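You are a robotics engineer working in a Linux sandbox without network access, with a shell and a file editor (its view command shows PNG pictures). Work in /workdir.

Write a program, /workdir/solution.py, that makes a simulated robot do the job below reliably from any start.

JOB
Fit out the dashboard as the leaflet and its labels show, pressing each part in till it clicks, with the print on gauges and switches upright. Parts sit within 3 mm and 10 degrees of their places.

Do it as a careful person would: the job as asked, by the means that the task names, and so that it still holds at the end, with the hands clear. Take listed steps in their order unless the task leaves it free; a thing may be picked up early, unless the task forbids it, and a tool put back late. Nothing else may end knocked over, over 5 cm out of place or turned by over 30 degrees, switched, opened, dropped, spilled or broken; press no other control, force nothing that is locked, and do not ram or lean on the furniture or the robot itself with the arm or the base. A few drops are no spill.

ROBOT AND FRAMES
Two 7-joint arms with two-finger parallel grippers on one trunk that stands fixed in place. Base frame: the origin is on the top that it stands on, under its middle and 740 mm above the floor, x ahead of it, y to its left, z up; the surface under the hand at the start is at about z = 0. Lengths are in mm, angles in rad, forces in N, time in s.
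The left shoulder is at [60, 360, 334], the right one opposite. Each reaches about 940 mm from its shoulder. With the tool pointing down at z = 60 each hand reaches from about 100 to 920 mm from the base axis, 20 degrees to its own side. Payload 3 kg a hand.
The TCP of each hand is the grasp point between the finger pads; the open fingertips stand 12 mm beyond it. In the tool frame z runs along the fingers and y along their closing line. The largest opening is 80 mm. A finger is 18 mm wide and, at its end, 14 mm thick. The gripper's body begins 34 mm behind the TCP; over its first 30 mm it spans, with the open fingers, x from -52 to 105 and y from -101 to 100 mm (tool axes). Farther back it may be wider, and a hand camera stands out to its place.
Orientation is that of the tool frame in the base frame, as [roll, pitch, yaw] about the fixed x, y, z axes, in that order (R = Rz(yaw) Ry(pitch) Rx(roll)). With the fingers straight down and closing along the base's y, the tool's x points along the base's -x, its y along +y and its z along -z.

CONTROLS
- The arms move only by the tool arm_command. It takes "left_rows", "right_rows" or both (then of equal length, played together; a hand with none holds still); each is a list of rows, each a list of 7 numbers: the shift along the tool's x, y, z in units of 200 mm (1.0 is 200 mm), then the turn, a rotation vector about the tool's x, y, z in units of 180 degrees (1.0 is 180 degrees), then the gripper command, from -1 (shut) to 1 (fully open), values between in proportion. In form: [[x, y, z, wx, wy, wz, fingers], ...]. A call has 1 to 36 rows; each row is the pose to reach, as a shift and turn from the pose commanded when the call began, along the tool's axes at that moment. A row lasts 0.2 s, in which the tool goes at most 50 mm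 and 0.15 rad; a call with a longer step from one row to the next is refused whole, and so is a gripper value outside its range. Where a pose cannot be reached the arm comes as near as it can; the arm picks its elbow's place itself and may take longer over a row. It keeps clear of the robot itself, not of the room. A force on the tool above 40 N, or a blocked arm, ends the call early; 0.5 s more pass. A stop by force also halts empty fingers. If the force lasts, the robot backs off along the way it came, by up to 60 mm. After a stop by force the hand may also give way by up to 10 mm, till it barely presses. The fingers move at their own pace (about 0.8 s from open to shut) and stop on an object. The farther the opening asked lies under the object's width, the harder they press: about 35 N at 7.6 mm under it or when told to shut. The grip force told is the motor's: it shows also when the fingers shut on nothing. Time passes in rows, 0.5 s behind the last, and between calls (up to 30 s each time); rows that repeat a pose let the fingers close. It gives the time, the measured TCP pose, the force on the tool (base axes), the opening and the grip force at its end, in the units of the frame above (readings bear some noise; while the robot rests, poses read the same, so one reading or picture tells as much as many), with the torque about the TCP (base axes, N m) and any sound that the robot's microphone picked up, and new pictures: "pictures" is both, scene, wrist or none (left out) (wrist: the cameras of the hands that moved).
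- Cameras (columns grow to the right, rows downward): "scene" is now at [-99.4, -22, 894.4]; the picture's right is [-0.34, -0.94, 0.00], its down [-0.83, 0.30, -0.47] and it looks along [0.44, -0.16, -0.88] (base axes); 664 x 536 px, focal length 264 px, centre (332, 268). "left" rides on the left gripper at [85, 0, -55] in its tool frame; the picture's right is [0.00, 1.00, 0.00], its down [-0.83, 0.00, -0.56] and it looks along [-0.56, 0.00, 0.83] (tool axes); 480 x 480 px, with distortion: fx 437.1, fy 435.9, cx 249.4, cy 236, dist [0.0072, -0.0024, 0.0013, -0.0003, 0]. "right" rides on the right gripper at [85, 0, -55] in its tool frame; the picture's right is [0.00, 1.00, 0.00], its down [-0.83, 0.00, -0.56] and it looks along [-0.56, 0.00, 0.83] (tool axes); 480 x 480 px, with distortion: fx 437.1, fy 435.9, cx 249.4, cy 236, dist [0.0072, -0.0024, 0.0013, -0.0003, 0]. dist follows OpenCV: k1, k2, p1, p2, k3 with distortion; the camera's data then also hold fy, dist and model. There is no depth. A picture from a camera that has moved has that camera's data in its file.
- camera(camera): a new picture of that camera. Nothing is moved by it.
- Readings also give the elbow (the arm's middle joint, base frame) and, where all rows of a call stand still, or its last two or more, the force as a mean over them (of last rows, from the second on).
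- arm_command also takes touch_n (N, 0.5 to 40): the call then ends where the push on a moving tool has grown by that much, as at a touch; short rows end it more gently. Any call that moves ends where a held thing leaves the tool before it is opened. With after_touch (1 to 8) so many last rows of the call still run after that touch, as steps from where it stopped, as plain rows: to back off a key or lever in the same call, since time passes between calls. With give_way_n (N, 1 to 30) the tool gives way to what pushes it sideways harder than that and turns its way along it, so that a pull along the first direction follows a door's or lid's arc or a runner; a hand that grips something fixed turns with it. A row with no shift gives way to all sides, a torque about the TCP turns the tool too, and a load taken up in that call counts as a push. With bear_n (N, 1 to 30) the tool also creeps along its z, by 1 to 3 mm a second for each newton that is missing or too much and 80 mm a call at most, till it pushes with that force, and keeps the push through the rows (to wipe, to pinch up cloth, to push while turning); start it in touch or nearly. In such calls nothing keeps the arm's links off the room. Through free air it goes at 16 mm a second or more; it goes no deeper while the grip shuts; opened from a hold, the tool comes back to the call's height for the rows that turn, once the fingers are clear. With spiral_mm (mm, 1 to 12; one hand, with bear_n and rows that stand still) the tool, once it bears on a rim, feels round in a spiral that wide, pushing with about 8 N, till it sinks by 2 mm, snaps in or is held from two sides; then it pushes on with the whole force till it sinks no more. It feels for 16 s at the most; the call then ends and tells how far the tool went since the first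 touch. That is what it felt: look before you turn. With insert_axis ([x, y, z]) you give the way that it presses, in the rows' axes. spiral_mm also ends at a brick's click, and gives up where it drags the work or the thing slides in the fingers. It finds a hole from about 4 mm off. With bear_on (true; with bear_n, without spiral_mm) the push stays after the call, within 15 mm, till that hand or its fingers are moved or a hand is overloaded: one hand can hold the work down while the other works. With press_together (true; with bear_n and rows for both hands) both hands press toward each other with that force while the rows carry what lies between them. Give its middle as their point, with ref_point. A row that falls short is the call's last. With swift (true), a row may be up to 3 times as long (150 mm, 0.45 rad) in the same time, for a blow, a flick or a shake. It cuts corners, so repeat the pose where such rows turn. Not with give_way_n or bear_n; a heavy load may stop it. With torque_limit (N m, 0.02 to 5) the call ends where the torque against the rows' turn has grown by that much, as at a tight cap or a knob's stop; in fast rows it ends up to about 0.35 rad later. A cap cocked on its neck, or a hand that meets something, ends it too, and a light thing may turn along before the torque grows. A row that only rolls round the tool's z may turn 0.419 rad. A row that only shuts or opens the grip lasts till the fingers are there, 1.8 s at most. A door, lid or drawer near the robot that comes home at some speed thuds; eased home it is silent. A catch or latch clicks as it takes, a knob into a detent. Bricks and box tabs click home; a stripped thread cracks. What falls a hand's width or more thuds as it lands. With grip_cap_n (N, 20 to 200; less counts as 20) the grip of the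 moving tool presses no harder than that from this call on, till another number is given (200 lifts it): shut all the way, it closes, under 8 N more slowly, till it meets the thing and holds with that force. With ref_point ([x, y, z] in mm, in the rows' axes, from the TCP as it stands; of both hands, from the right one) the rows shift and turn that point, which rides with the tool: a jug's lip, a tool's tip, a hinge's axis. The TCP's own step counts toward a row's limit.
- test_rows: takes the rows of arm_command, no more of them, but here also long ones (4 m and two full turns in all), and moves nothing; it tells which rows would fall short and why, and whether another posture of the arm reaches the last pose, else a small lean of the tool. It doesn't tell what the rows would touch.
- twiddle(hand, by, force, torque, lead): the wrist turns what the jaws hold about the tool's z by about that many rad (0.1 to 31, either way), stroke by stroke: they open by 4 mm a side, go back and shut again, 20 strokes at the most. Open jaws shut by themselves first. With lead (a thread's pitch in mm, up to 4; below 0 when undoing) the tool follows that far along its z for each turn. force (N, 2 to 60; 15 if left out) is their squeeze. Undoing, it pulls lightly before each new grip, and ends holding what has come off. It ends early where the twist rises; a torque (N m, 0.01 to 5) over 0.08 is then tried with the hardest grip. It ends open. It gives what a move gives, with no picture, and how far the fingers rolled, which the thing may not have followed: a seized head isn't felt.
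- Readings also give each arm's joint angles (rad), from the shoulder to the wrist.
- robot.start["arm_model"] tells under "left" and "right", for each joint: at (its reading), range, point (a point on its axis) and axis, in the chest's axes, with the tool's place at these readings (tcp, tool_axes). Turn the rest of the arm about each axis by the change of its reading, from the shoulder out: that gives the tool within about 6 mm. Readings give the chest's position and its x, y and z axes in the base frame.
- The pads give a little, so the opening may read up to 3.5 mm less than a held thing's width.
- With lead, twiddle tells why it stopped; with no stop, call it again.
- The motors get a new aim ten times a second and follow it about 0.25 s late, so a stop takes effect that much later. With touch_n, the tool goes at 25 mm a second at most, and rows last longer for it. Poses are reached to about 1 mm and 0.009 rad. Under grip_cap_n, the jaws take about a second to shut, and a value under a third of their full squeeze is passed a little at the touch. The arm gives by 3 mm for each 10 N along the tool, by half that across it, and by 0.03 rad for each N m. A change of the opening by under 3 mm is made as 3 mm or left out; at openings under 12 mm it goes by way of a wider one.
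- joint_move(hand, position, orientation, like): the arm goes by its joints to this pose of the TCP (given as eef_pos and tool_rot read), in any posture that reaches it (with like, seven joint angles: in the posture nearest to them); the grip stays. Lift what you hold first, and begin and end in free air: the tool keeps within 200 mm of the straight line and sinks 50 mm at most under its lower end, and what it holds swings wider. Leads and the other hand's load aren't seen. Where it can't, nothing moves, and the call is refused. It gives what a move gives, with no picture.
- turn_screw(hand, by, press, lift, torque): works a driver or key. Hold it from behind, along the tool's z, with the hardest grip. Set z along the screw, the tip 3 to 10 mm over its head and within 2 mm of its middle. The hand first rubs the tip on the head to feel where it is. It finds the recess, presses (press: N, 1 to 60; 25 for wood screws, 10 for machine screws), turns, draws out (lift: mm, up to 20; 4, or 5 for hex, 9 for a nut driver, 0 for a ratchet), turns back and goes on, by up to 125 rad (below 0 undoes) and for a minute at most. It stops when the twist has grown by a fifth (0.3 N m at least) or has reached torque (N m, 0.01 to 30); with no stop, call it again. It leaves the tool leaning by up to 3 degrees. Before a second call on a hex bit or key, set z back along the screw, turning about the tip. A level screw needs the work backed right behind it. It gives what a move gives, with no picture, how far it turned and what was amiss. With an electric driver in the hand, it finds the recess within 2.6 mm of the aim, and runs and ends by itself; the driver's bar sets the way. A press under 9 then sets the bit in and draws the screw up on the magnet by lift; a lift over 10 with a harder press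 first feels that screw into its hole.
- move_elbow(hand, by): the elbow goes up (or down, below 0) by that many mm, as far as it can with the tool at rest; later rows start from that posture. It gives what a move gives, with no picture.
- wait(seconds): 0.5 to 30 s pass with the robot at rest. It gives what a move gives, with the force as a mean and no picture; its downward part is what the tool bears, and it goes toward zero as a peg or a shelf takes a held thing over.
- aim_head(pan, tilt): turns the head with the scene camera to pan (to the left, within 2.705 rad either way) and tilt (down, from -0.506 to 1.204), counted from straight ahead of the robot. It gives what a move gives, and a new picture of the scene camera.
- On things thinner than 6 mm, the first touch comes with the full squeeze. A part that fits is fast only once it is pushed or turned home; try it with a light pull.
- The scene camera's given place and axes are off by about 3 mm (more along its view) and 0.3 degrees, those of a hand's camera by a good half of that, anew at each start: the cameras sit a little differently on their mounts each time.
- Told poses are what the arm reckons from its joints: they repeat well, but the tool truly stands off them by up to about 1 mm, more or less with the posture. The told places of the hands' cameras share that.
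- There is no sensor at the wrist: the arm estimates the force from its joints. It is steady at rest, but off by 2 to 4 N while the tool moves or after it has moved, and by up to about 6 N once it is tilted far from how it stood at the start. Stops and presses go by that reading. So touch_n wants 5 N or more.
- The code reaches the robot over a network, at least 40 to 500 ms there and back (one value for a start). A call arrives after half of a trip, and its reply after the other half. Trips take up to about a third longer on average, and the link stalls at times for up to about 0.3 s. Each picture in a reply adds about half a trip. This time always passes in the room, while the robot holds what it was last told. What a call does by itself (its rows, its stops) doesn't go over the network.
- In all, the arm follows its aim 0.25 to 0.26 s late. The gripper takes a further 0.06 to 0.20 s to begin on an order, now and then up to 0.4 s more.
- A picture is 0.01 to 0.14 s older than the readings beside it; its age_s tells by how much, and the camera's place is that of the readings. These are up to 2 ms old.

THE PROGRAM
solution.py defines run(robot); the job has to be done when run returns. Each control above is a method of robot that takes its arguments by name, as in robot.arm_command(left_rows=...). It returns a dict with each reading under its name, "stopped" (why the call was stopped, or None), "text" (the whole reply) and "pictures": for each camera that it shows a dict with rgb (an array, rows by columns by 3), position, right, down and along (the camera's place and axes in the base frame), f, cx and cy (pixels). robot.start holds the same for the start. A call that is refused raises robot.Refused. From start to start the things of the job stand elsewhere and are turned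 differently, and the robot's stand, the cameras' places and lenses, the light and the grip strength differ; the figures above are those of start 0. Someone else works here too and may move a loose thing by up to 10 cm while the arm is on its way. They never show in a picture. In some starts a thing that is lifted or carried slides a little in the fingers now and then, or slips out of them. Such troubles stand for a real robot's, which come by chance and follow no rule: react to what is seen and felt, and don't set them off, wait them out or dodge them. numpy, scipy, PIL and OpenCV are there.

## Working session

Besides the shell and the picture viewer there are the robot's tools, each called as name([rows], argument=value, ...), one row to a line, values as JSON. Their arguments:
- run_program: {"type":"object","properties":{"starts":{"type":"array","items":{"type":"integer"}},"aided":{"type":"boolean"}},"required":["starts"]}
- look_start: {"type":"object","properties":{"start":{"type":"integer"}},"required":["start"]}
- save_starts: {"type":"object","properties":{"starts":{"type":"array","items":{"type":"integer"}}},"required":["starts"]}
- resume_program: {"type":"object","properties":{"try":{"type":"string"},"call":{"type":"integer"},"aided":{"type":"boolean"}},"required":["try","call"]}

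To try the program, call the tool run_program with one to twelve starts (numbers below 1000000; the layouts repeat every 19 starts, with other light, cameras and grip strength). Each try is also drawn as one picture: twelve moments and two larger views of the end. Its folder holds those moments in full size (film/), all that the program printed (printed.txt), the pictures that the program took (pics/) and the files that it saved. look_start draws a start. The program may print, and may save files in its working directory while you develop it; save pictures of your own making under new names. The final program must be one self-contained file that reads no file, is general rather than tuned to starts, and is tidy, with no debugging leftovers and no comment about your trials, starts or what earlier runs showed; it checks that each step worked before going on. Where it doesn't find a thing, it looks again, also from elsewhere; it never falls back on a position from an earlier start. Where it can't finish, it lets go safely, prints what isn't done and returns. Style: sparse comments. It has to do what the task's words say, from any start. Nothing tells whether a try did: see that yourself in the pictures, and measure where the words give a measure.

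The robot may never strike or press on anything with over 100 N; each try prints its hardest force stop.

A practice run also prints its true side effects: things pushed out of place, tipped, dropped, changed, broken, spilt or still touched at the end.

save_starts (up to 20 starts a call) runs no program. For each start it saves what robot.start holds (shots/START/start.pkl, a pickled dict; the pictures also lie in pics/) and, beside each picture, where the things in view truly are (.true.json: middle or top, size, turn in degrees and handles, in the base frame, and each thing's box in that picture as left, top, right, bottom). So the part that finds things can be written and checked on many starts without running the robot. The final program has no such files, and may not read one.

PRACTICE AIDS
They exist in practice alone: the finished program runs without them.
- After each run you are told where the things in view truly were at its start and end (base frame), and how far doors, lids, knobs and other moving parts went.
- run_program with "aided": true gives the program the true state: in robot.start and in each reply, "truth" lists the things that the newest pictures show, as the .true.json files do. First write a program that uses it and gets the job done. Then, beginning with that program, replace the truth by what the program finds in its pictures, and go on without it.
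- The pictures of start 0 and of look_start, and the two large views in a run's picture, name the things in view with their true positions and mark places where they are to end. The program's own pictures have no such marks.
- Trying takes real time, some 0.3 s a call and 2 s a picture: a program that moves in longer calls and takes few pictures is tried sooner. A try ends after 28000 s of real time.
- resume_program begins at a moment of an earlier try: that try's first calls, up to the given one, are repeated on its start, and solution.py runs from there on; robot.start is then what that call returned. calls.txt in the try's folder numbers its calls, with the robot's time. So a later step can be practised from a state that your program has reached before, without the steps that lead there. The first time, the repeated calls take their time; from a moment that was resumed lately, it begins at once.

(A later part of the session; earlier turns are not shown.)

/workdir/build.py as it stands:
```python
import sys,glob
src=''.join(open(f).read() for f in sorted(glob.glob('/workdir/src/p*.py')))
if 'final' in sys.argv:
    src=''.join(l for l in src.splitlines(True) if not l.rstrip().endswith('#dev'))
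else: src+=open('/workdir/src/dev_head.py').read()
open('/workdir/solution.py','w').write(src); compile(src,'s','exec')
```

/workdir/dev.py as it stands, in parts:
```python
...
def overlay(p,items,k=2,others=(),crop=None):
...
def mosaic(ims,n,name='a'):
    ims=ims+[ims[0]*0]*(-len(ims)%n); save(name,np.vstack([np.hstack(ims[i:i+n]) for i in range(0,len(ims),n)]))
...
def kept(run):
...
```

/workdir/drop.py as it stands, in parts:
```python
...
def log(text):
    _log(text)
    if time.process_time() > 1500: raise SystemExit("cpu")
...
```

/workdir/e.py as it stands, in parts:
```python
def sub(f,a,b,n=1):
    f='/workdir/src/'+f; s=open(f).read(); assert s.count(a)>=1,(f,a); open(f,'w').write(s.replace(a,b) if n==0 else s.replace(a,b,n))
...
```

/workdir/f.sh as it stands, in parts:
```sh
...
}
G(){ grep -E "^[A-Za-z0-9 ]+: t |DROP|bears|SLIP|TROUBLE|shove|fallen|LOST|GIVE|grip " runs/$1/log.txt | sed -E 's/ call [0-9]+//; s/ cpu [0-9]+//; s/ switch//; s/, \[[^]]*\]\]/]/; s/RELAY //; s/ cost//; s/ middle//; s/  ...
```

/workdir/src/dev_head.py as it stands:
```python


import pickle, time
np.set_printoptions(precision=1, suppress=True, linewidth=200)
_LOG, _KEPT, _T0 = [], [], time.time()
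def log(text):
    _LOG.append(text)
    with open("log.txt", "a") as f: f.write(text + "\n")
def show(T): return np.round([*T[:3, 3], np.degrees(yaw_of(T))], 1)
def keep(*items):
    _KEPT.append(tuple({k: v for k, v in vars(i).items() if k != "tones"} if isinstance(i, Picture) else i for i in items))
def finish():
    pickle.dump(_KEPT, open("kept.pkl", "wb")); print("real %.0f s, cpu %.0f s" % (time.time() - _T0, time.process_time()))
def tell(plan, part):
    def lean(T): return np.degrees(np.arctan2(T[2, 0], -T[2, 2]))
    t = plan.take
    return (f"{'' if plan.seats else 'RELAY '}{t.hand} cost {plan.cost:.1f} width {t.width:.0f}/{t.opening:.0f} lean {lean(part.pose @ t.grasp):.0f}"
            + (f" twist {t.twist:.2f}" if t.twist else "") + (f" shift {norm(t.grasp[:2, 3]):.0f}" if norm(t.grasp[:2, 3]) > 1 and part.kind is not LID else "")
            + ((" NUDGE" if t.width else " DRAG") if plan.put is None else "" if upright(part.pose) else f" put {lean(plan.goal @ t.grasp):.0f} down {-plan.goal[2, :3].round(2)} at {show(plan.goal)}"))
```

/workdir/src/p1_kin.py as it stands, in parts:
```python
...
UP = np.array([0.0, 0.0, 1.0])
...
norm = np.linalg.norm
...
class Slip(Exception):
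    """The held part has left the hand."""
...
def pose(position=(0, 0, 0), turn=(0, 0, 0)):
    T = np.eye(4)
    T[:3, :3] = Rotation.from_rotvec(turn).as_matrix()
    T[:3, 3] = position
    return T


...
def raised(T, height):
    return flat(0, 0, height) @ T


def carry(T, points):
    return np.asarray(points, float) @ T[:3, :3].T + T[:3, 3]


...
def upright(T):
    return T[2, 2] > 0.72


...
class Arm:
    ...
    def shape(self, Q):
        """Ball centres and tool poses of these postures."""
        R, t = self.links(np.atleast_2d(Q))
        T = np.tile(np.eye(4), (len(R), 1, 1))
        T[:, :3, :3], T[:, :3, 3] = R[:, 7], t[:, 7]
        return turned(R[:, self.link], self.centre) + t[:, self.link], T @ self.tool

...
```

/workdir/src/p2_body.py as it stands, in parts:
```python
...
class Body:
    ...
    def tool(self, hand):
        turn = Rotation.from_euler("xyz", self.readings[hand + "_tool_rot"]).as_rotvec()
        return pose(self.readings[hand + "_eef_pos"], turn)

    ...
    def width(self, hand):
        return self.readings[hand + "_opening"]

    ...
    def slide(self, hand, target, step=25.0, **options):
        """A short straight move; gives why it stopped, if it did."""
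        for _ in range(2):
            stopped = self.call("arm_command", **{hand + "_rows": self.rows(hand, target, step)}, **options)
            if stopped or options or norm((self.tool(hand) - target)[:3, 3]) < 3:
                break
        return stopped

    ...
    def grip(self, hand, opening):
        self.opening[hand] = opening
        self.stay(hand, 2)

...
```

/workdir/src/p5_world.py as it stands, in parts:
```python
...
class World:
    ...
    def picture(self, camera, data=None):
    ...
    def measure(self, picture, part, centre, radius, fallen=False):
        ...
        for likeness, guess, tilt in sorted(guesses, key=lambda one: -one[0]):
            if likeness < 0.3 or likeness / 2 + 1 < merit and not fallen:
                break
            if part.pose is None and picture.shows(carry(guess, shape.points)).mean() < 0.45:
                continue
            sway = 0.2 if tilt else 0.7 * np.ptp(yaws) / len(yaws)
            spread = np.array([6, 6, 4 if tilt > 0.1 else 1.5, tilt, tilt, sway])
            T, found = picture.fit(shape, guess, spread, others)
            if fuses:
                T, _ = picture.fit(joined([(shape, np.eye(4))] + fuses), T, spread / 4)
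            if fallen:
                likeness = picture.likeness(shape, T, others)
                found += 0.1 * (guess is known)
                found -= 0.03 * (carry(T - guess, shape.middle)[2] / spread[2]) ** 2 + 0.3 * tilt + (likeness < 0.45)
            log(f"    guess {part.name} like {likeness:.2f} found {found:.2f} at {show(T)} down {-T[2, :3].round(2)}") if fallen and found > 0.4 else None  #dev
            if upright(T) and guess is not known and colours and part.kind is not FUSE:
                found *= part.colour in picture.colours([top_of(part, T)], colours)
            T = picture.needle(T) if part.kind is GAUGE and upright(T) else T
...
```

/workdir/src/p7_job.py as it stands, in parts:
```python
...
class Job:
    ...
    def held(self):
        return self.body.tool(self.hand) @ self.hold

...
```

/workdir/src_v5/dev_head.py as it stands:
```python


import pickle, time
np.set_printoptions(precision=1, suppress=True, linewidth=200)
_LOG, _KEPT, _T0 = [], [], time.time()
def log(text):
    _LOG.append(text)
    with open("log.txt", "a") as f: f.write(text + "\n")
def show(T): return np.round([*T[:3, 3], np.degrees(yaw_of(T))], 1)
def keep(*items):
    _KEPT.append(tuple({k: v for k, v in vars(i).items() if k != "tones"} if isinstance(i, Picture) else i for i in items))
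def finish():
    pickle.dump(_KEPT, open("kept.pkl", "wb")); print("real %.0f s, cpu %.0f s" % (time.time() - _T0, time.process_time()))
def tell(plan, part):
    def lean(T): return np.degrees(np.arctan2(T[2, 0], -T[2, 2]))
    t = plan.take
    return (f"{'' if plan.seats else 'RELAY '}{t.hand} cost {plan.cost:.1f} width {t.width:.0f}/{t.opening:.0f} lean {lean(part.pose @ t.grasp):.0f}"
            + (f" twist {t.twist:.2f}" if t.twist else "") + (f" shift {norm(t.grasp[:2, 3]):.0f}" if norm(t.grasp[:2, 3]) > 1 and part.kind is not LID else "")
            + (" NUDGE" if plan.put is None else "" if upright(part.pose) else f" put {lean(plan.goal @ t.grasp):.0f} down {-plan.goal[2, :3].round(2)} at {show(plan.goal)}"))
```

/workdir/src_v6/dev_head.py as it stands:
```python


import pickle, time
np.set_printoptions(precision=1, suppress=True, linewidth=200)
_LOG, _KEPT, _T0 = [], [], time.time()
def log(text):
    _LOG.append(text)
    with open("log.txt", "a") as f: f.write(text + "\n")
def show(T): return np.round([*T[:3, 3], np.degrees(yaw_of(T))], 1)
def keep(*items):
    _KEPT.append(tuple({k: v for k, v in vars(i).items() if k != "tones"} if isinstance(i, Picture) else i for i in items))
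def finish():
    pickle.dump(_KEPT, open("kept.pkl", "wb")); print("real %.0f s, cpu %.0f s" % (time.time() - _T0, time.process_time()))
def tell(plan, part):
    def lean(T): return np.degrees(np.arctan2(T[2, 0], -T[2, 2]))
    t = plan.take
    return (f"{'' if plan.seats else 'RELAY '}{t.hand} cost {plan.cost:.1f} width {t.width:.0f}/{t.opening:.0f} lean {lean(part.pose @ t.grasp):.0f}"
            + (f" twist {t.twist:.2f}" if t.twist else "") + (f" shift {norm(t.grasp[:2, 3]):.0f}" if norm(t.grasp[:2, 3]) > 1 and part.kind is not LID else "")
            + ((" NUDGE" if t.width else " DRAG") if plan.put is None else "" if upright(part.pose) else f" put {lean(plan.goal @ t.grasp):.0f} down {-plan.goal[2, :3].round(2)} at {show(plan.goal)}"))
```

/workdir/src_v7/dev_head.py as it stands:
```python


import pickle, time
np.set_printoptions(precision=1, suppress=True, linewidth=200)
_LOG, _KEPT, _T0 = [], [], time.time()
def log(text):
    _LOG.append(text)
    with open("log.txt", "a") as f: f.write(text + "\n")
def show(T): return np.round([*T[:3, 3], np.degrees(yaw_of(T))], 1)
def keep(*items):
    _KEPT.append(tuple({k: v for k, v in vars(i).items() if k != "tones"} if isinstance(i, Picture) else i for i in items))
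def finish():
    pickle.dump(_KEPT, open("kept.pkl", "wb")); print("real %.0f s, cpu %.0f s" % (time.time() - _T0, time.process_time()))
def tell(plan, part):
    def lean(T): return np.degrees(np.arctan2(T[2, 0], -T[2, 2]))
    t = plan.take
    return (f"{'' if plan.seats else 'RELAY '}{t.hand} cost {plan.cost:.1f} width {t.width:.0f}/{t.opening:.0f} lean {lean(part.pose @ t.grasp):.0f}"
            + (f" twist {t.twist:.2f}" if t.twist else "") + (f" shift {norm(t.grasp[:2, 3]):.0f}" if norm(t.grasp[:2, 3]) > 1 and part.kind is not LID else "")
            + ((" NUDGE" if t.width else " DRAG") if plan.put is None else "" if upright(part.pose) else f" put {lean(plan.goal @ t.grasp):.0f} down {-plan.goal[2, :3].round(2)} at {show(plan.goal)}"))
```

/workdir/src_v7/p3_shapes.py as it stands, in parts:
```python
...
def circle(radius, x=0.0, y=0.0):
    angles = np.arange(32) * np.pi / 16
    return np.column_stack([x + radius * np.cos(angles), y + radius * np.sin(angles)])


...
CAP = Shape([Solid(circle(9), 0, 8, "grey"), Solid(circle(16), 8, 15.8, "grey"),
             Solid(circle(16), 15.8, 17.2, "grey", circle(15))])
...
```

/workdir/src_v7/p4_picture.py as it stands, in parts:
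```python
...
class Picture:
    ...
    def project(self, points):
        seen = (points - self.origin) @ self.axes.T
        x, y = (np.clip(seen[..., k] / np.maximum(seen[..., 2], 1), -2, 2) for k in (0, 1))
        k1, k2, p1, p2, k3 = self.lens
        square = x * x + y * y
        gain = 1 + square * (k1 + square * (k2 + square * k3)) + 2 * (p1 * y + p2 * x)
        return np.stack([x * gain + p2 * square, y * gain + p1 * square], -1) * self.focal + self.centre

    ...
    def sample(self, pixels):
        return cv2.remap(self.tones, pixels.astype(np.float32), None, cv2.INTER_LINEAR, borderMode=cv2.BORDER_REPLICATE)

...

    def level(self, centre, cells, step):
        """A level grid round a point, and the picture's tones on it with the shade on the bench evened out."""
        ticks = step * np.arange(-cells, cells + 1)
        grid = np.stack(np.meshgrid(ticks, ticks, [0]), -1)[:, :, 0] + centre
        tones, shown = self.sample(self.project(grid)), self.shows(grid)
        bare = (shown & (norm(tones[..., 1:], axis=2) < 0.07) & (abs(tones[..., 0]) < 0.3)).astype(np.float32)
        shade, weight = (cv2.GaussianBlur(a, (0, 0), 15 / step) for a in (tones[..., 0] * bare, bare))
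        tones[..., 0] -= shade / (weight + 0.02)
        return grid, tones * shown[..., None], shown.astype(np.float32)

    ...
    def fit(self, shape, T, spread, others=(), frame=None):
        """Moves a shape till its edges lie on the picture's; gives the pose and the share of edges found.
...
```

```bash
cd /workdir; grep -n "did not click" runs/055_start59/log.txt | head -2; n=$(grep -n "did not click" runs/055_start59/log.txt | head -1 | cut -d: -f1); head -$((n+16)) runs/055_start59/log.txt | tail -36 | grep -E "cap|grip|hand|hole|push|spiral" | sed -E 's/ call [0-9]+//; s/outlet //; s/ +/ /g' | cut -c1-120; cat > t43.py <<'E'
from dev import *
K=[k for k in kept('055_start59') if k[0]=='see' and k[1]=='outlet cap']
print(len(K)); sel=K[:4]+K[-34:-26:2]
mosaic([overlay(k[2],[(CAP,k[3])],2,crop=110) for k in sel],4,'a')
E
python t43.py
```

```text
443:TROUBLE the outlet cap did not click (call 565)
461:TROUBLE the outlet cap did not click (call 592)
 see cap merit 1.02 at [ 550.7 -375.8 49.1 -47.1] 
 fallen cap True middle [ 552. -376. 58.] true [[555.0, -372.0, 55.0]] cpu 8
cap: t 1341 right cost 1.7 width 30/46 lean 5
 guess cap like 0.56 found 0.85 at [ 552.2 -374.9 46. -44.5] down [ 0. 0. -1.]
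 guess cap like 0.46 found 1.01 at [ 552.1 -374.3 48.6 -70. ] down [ 0. -0. -1.]
 see cap merit 1.24 at [ 552.1 -374.3 48.6 -70. ] moved 2.0
 fallen cap True middle [ 552. -375. 57.] true [[555.0, -372.0, 55.0]] cpu 2
cap: t 1352 right cost 1.5 width 30/46 lean -1
 guess cap like 0.46 found 0.83 at [ 554. -374.6 44.8 -44.5] down [-0.1 -0. -1. ]
 guess cap like 0.46 found 0.59 at [ 543.7 -376.4 61.2 -102.5] down [ 0.9 0.4 -0.2]
 see cap merit 1.06 at [ 554. -374.6 44.8 -44.5] moved 2.0
 fallen cap True middle [ 554. -374. 53.] true [[555.0, -372.0, 55.0]] cpu 2
 grip 29.3 of 30.0 off [-0.2 0.5 -0.3] 
 hand 0.71 [ 0.6 -0.5 1.1] [-0. -0.6 -0. ] slid 0.76 [-1.5 -0.3 2.6] [-0.4 -3.7 0.1] width 29.3
 hole 0.84 [-0. -0.4 0.2] aim [ 0. -0.6 2.3] in 1.5 of 7.0 clicks 0
 spiral 2.7 off [-1.9 1.6] clicks 0
 push 15 2.7 off [-1.8 1.9] clicks 0
 push 26 3.9 off [-1.7 2.6] clicks 0
 press cap: top [ 0.5 -0.1 8.3] clicks False
TROUBLE the cap did not click (call 565)
 guess cap like 0.92 found 0.75 at [ 582.1 -334.4 53.7 -42.1] down [-0.3 0.3 -0.9]
 guess cap like 0.94 found 0.90 at [ 581.8 -325.1 52.6 -54.2] down [ 0.1 -0.1 -1. ]
 guess cap like 0.93 found 1.05 at [ 581.6 -327.9 51.4 -45.2] down [-0. -0. -1.]
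 see cap merit 1.52 at [ 581.6 -327.9 51.4 -45.2] 
 fallen cap True middle [ 581. -328. 60.] true [[580.0, -328.0, 64.0]] cpu 7
cap: t 1406 right cost 1.5 width 30/46 lean 0
 guess cap like 0.95 found 0.90 at [ 574.4 -328. 55.7 -55.3] down [ 0.5 0.5 -0.7]
 guess cap like 0.95 found 0.89 at [ 582.6 -328. 51.3 -54.2] down [-0. -0. -1.]
 guess cap like 0.95 found 1.04 at [ 581.9 -327.9 51.3 -45.2] down [-0. -0. -1.]
 see cap merit 1.52 at [ 581.9 -327.9 51.3 -45.2] moved 0.3
 fallen cap True middle [ 582. -328. 60.] true [[580.0, -328.0, 64.0]] cpu 2
 grip 30.4 of 30.0 off [0.1 0.5 0.4] 
 hand 0.57 [0.2 0.1 0.8] [ 0. 0. -0.] slid 0.64 [-1.2 -0. 2.2] [ 0.5 0.7 -0. ] width 30.4
 hole 0.72 [ 0.4 -0.3 0.1] aim [ 0. -0.2 2.7] in 4.6 of 7.0 clicks 0
 push 15 5.4 off [0.3 0.3] clicks 0
 push 26 5.8 off [0.6 0.7] clicks 0
43
```

View /workdir/v/a.png

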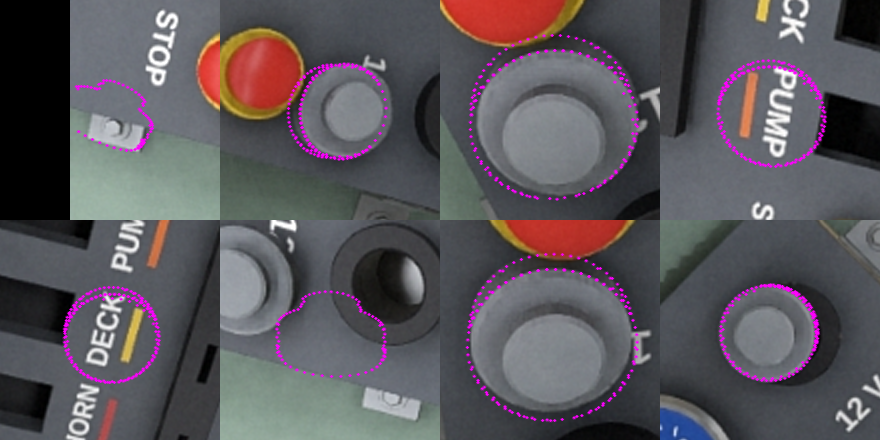

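```bash
cd /workdir; cat > t44.py <<'E'
from dev import *
rows=[]
for f in sorted(glob.glob('runs/0[3-5]*/kept.pkl')):
    try: raw=pickle.load(open(f,'rb'))
    except Exception: continue
    if not any(k[0]=='see' and k[1]=='outlet cap' for k in raw): continue
    for k in kept(f.split('/')[1]):
        if k[0]=='see' and k[1]=='outlet cap' and abs(k[3][2,2])>0.85:
            T=k[3]; p=k[2]; c=carry(T,CAP.middle)
            pts=np.array([np.column_stack([circle(r,*c[:2]),np.full(32,c[2]+8)]) for r in np.arange(2,12.6,1.5)])
            L=p.sample(p.project(pts))[...,0]; A=np.column_stack([np.ones(L.size),pts.reshape(-1,3)[:,:2]-c[:2]])
            rows.append((float(np.std(L)),f[5:16],T[2,2]>0,overlay(p,[],1)[...] ,p.project(c),norm(c-p.origin)))
rows.sort(key=lambda r:r[0]); print(len(rows))
sel=[rows[i] for i in np.linspace(0,len(rows)-1,48).astype(int)]; ims=[]
for s,f,u,im,px,d in sel:
    c=cv2.resize(cv2.getRectSubPix(im,(int(20000/d),)*2,tuple(px)),(90,90)); cv2.putText(c,'%.3f%s'%(s,'U' if u else 'D'),(0,10),0,0.4,(255,255,0),1); ims.append(c)
mosaic(ims,12,'a')
E
python t44.py
```

```text
53
```

View /workdir/v/a.png

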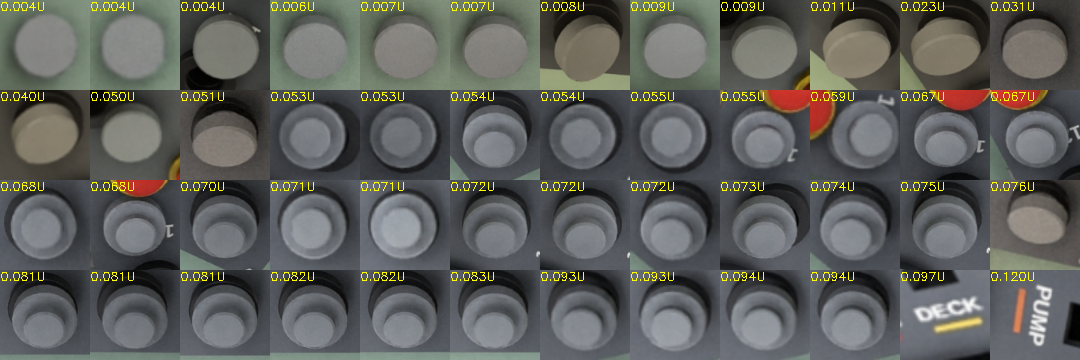

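```bash
cd /workdir; python - <<'E'
s=open('t44.py').read()
s=s.replace("rows.append((float(np.std(L)),","""lv=[np.percentile(p.sample(p.project(carry(T,[np.column_stack([circle(r),np.full(32,17)]) for r in rs])))[...,0],q) for rs,q in (((2,4,6),50),((10.5,12),35))]
            rows.append((float(lv[0]-lv[1]),""")
open('t45.py','w').write(s)
E
python t45.py
```

```text
53
```

View /workdir/v/a.png

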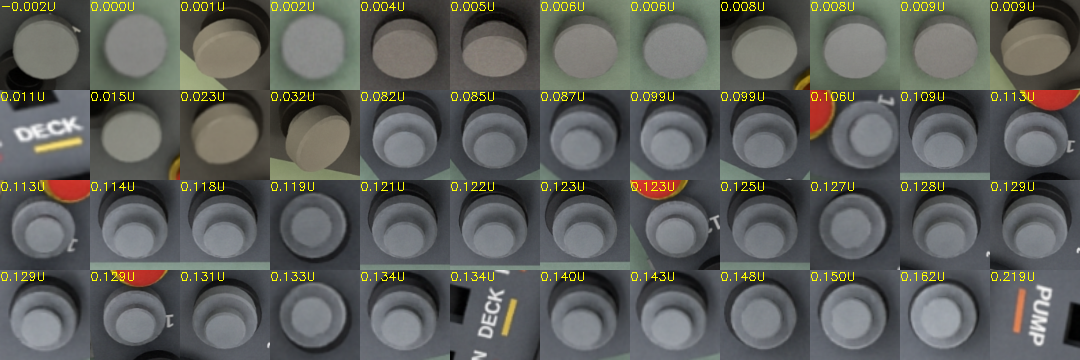

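```bash
cd /workdir; cat > ed_.py <<'E'
from e import *
sub('p4_picture.py','''    def level(self, centre''','''    def stem_up(self, T):
        """Whether a cap that seems upright shows its stem instead, as a light disc in a shaded ring."""
        rings = carry(T, [np.column_stack([circle(r), np.full(32, CAP.size[2])]) for r in (3, 6, 10.5, 12)])
        disc, ring = np.split(self.sample(self.project(rings))[..., 0], 2)
        return np.median(disc) - np.percentile(ring, 35) > 0.055

    def level(self, centre''')
sub('p5_world.py','''            if fuses:
                T, _''','''            if fallen and shape is CAP and upright(T) and picture.stem_up(T):
                T, found = picture.fit(shape, T @ pose(shape.size * UP, (np.pi, 0, 0)), spread, others)
            if fuses:
                T, _''')
E
python ed_.py
cat > capd.py <<'E'
def _drop(self, part, where):
    if where or part.shape is not CAP or len(_DONE) >= 3 or not upright(self.held()) or self.held()[2, 2] < 0.95: return
    _DONE.append(part.name); b = self.body; rnd = np.random.default_rng(len(_DONE) + int(b.readings["time_s"] * 10))
    T = b.tool(self.hand)
    for a in (1.25, -1.1, 1.0, -0.8):
        A = raised(T, 25) @ pose(turn=(0, a, 0))
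        if "fall short" not in b.robot.test_rows(**{self.hand + "_rows": b.rows(self.hand, A, 10)})["text"]:
            b.slide(self.hand, A); break
    log(f"DROP {part.name}")
    b.load[self.hand] = []
    b.grip(self.hand, b.width(self.hand) + 8)
    b.slide(self.hand, raised(T, 25))
    raise Slip()
_DONE = []; Job.drops = {}
E
(cat drop.py capd.py only.py; echo 'ONLY=("outlet","cover")') | python probe.py
```

```text
(no output)
```

run_program(starts=[59,62,65], aided=true)

```text
start 59: the program ran to its end; ended at 995 s after 361 calls; force stops 1, the hardest at 40 N; side effects: none; picture: runs/056_start59/film.png
truly, at the start (base frame, mm): fuel gauge middle [127.0, -1.0, 20.0], turned -11.0 degrees; volt gauge middle [329.0, -74.0, 20.0], turned -46.0 degrees; trim gauge middle [290.0, 54.0, 20.0], turned -53.0 degrees; rocker switch middle [303.0, -148.0, 18.0], turned -33.0 degrees; blade fuse middle [592.0, -630.0, 19.0], turned -38.0 degrees; rocker switch middle [205.0, -353.0, 18.0], turned -6.0 degrees; blade fuse middle [677.0, -697.0, 19.0], turned -38.0 degrees; rocker switch middle [222.0, -80.0, 18.0], turned -42.0 degrees; blade fuse middle [536.0, -586.0, 19.0], turned -38.0 degrees; rocker switch middle [156.0, -239.0, 18.0], turned -52.0 degrees; blade fuse middle [649.0, -675.0, 19.0], turned -38.0 degrees; rocker switch middle [230.0, 11.0, 18.0], turned -53.0 degrees; blade fuse middle [564.0, -608.0, 19.0], turned -38.0 degrees; rocker switch middle [165.0, -160.0, 18.0], turned -41.0 degrees; blade fuse middle [621.0, -653.0, 19.0], turned -38.0 degrees; fuse cover middle [704.0, -549.0, 13.0], turned -48.0 degrees
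truly, at the end (base frame, mm): fuel gauge middle [127.0, -1.0, 20.0], turned -11.0 degrees; volt gauge middle [329.0, -74.0, 20.0], turned -46.0 degrees; trim gauge middle [290.0, 54.0, 20.0], turned -53.0 degrees; rocker switch middle [301.0, -147.0, 18.0], turned -36.0 degrees; rocker switch middle [205.0, -353.0, 18.0], turned -6.0 degrees; rocker switch middle [222.0, -80.0, 18.0], turned -42.0 degrees; rocker switch middle [156.0, -239.0, 18.0], turned -52.0 degrees; rocker switch middle [230.0, 11.0, 18.0], turned -53.0 degrees; rocker switch middle [165.0, -160.0, 18.0], turned -41.0 degrees; fuse cover middle [378.0, -340.0, 59.0], turned -45.0 degrees; power outlet middle [578.0, -334.0, 33.0], turned -52.0 degrees; outlet cap middle [986.0, -574.0, 13.0], turned -75.0 degrees; stop button middle [803.0, -440.0, 22.0], turned -82.0 degrees; panel leaflet middle [602.0, -78.0, 133.0], turned -34.0 degrees; fuse stand middle [607.0, -642.0, 8.0], turned -38.0 degrees
The outlet cap slipped out of the hand.
Trying again: the fingers missed the outlet cap.
The outlet cap slipped out of the hand.
The outlet cap slipped out of the hand.
Trying again: the outlet cap is out of reach.
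Trying again: the outlet cap is out of reach.
real 1270 s, cpu 452 s
Not done: outlet cap

start 62: the program ran to its end; ended at 480 s after 212 calls; force stops 0; side effects: none; picture: runs/056_start62/film.png
truly, at the start (base frame, mm): fuel gauge middle [158.0, 50.0, 20.0], turned -55.0 degrees; volt gauge middle [393.0, -52.0, 20.0], turned -21.0 degrees; trim gauge middle [322.0, 64.0, 20.0], turned -48.0 degrees; rocker switch middle [327.0, -152.0, 18.0], turned -54.0 degrees; blade fuse middle [625.0, -556.0, 19.0], turned -44.0 degrees; rocker switch middle [251.0, -183.0, 18.0], turned -45.0 degrees; blade fuse middle [703.0, -631.0, 19.0], turned -44.0 degrees; rocker switch middle [286.0, -61.0, 18.0], turned -72.0 degrees; rocker switch middle [166.0, -165.0, 18.0], turned -41.0 degrees; blade fuse middle [677.0, -606.0, 19.0], turned -44.0 degrees; rocker switch middle [177.0, -33.0, 18.0], turned -26.0 degrees; rocker switch middle [205.0, -104.0, 18.0], turned -58.0 degrees; blade fuse middle [651.0, -581.0, 19.0], turned -44.0 degrees; fuse cover middle [684.0, -514.0, 13.0], turned -48.0 degrees; power outlet middle [689.0, -397.0, 22.0], turned -62.0 degrees; outlet cap middle [774.0, -478.0, 9.0], turned -41.0 degrees
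truly, at the end (base frame, mm): fuel gauge middle [158.0, 50.0, 20.0], turned -55.0 degrees; volt gauge middle [393.0, -52.0, 20.0], turned -21.0 degrees; trim gauge middle [322.0, 64.0, 20.0], turned -48.0 degrees; rocker switch middle [327.0, -152.0, 18.0], turned -54.0 degrees; rocker switch middle [251.0, -183.0, 18.0], turned -45.0 degrees; rocker switch middle [286.0, -61.0, 18.0], turned -72.0 degrees; rocker switch middle [166.0, -165.0, 18.0], turned -41.0 degrees; rocker switch middle [177.0, -33.0, 18.0], turned -26.0 degrees; rocker switch middle [205.0, -104.0, 18.0], turned -58.0 degrees; fuse cover middle [378.0, -340.0, 59.0], turned -45.0 degrees; power outlet middle [578.0, -334.0, 33.0], turned -62.0 degrees; outlet cap middle [578.0, -334.0, 57.0], turned 148.0 degrees; panel leaflet middle [765.0, -157.0, 133.0], turned -43.0 degrees; fuse stand middle [638.0, -569.0, 8.0], turned -44.0 degrees
The outlet cap slipped out of the hand.
The outlet cap slipped out of the hand.
The outlet cap slipped out of the hand.
real 601 s, cpu 143 s
Not done: nothing

start 65: the program ran to its end; ended at 360 s after 172 calls; force stops 0; side effects: none; picture: runs/056_start65/film.png
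truly, at the start (base frame, mm): fuel gauge middle [378.0, 54.0, 20.0], turned -16.0 degrees; volt gauge middle [466.0, -78.0, 20.0], turned -63.0 degrees; trim gauge middle [334.0, -66.0, 20.0], turned -54.0 degrees; rocker switch middle [280.0, -142.0, 18.0], turned -47.0 degrees; blade fuse middle [583.0, -620.0, 19.0], turned -29.0 degrees; rocker switch middle [242.0, -214.0, 18.0], turned -60.0 degrees; blade fuse middle [678.0, -672.0, 19.0], turned -29.0 degrees; rocker switch middle [291.0, -22.0, 18.0], turned -44.0 degrees; blade fuse middle [520.0, -585.0, 19.0], turned -29.0 degrees; rocker switch middle [116.0, -227.0, 18.0], turned -34.0 degrees; blade fuse middle [646.0, -654.0, 19.0], turned -29.0 degrees; rocker switch middle [235.0, 53.0, 18.0], turned -74.0 degrees; blade fuse middle [552.0, -603.0, 19.0], turned -29.0 degrees; rocker switch middle [149.0, -12.0, 18.0], turned -10.0 degrees; blade fuse middle [615.0, -637.0, 19.0], turned -29.0 degrees; fuse cover middle [674.0, -533.0, 13.0], turned -37.0 degrees
truly, at the end (base frame, mm): fuel gauge middle [378.0, 54.0, 20.0], turned -16.0 degrees; volt gauge middle [466.0, -78.0, 20.0], turned -63.0 degrees; trim gauge middle [334.0, -66.0, 20.0], turned -54.0 degrees; rocker switch middle [280.0, -142.0, 18.0], turned -47.0 degrees; rocker switch middle [242.0, -214.0, 18.0], turned -60.0 degrees; rocker switch middle [291.0, -22.0, 18.0], turned -44.0 degrees; rocker switch middle [116.0, -227.0, 18.0], turned -34.0 degrees; rocker switch middle [235.0, 53.0, 18.0], turned -74.0 degrees; rocker switch middle [149.0, -12.0, 18.0], turned -10.0 degrees; blade fuse middle [615.0, -637.0, 19.0], turned -29.0 degrees; fuse cover middle [378.0, -340.0, 59.0], turned -45.0 degrees; power outlet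 middle [578.0, -334.0, 33.0], turned -80.0 degrees; outlet cap middle [578.0, -334.0, 57.0], turned 121.0 degrees; stop button middle [789.0, -426.0, 22.0], turned -63.0 degrees; panel leaflet middle [699.0, -99.0, 133.0], turned -45.0 degrees; fuse stand middle [599.0, -628.0, 8.0], turned -29.0 degrees
The outlet cap slipped out of the hand.
The outlet cap slipped out of the hand.
The outlet cap slipped out of the hand.
real 455 s, cpu 122 s
Not done: nothing
```

```bash
cd /workdir && python build.py final && wc solution.py && awk 'length>120' solution.py | head; grep -n "log(\|keep(\|#dev\|open(\|truth" solution.py | head; python -m pyflakes solution.py 2>&1 | head; grep -c "#" solution.py; grep "see outlet cap" runs/056_*/log.txt | head -20
```

```text
 1870 11926 96087 solution.py
503:    level = np.log((np.asarray(rgb, np.float32) + 20) / np.add(COLOURS["bench"], 20, dtype=np.float32))
697:    green = np.log(pixels + 1) @ (-0.5, 1, -0.5)
python3.13: No module named pyflakes
38
runs/056_start59/log.txt:  see outlet cap merit 1.39 at [ 584.3 -430.3    2.1  -45.1] moved 0.7
runs/056_start59/log.txt:  see outlet cap merit 1.38 at [ 658.1 -476.     6.1 -164.8] down [ 0.7 -0.  -0.7] 
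runs/056_start59/log.txt:  see outlet cap merit 1.15 at [ 649.5 -477.5   17.4  -45.1] down [-0. -0.  1.] moved 8.8
runs/056_start59/log.txt:  see outlet cap merit 1.45 at [ 650.6 -477.5   18.5  -41.6] down [0. 0. 1.] moved 1.1
runs/056_start59/log.txt:  see outlet cap merit 1.25 at [ 649.3 -476.5   18.5  -41.8] down [0. 0. 1.] moved 1.6
runs/056_start59/log.txt:  see outlet cap merit 1.19 at [ 587.9 -408.8   25.3  -39.9] down [ 0.7 -0.   0.7] 
runs/056_start59/log.txt:  see outlet cap merit 1.28 at [ 582.  -404.8   17.   171.5] down [-0. -0.  1.] moved 7.1
runs/056_start59/log.txt:  see outlet cap merit 1.23 at [ 582.2 -406.1   17.2  -45.1] down [-0. -0.  1.] 
runs/056_start59/log.txt:  see outlet cap merit 1.22 at [ 582.4 -404.8   17.7  -45.7] down [ 0. -0.  1.] moved 1.4
runs/056_start59/log.txt:  see outlet cap merit 1.31 at [ 589.1 -415.    17.9  129.7] down [ 0.  -0.1  1. ] 
runs/056_start59/log.txt:  see outlet cap merit 1.32 at [ 589.2 -413.2   18.5  127.1] down [ 0. -0.  1.] moved 1.9
runs/056_start59/log.txt:  see outlet cap merit 1.36 at [ 612.7 -427.6    0.8  -45.1] 
runs/056_start59/log.txt:  see outlet cap merit 1.50 at [ 611.3 -428.4    1.9  -45.1] moved 1.5
runs/056_start59/log.txt:  see outlet cap merit 1.37 at [ 719.2 -445.3    0.4  -45.1] 
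runs/056_start59/log.txt:  see outlet cap merit 1.49 at [ 719.2 -444.9    1.7  -45.1] moved 0.4
runs/056_start59/log.txt:  see outlet cap merit 1.06 at [ 376.6 -145.8   14.5  -73. ] down [ 0.9  0.3 -0.1] 
runs/056_start59/log.txt:  see outlet cap merit 1.12 at [ 330.8 -229.3   52.4  -59.6] down [ 0.5 -0.6 -0.7] 
runs/056_start59/log.txt:  see outlet cap merit 1.39 at [ 981.6 -572.2    6.7  -14.3] down [ 0.7 -0.1 -0.7] 
runs/056_start59/log.txt:  see outlet cap merit 1.18 at [ 601.3 -354.2    7.1  -42.5] down [ 0.8 -0.1 -0.6] 
runs/056_start62/log.txt:  see outlet cap merit 1.40 at [ 776.1 -478.1    0.8  -45.1] moved 1.9
```

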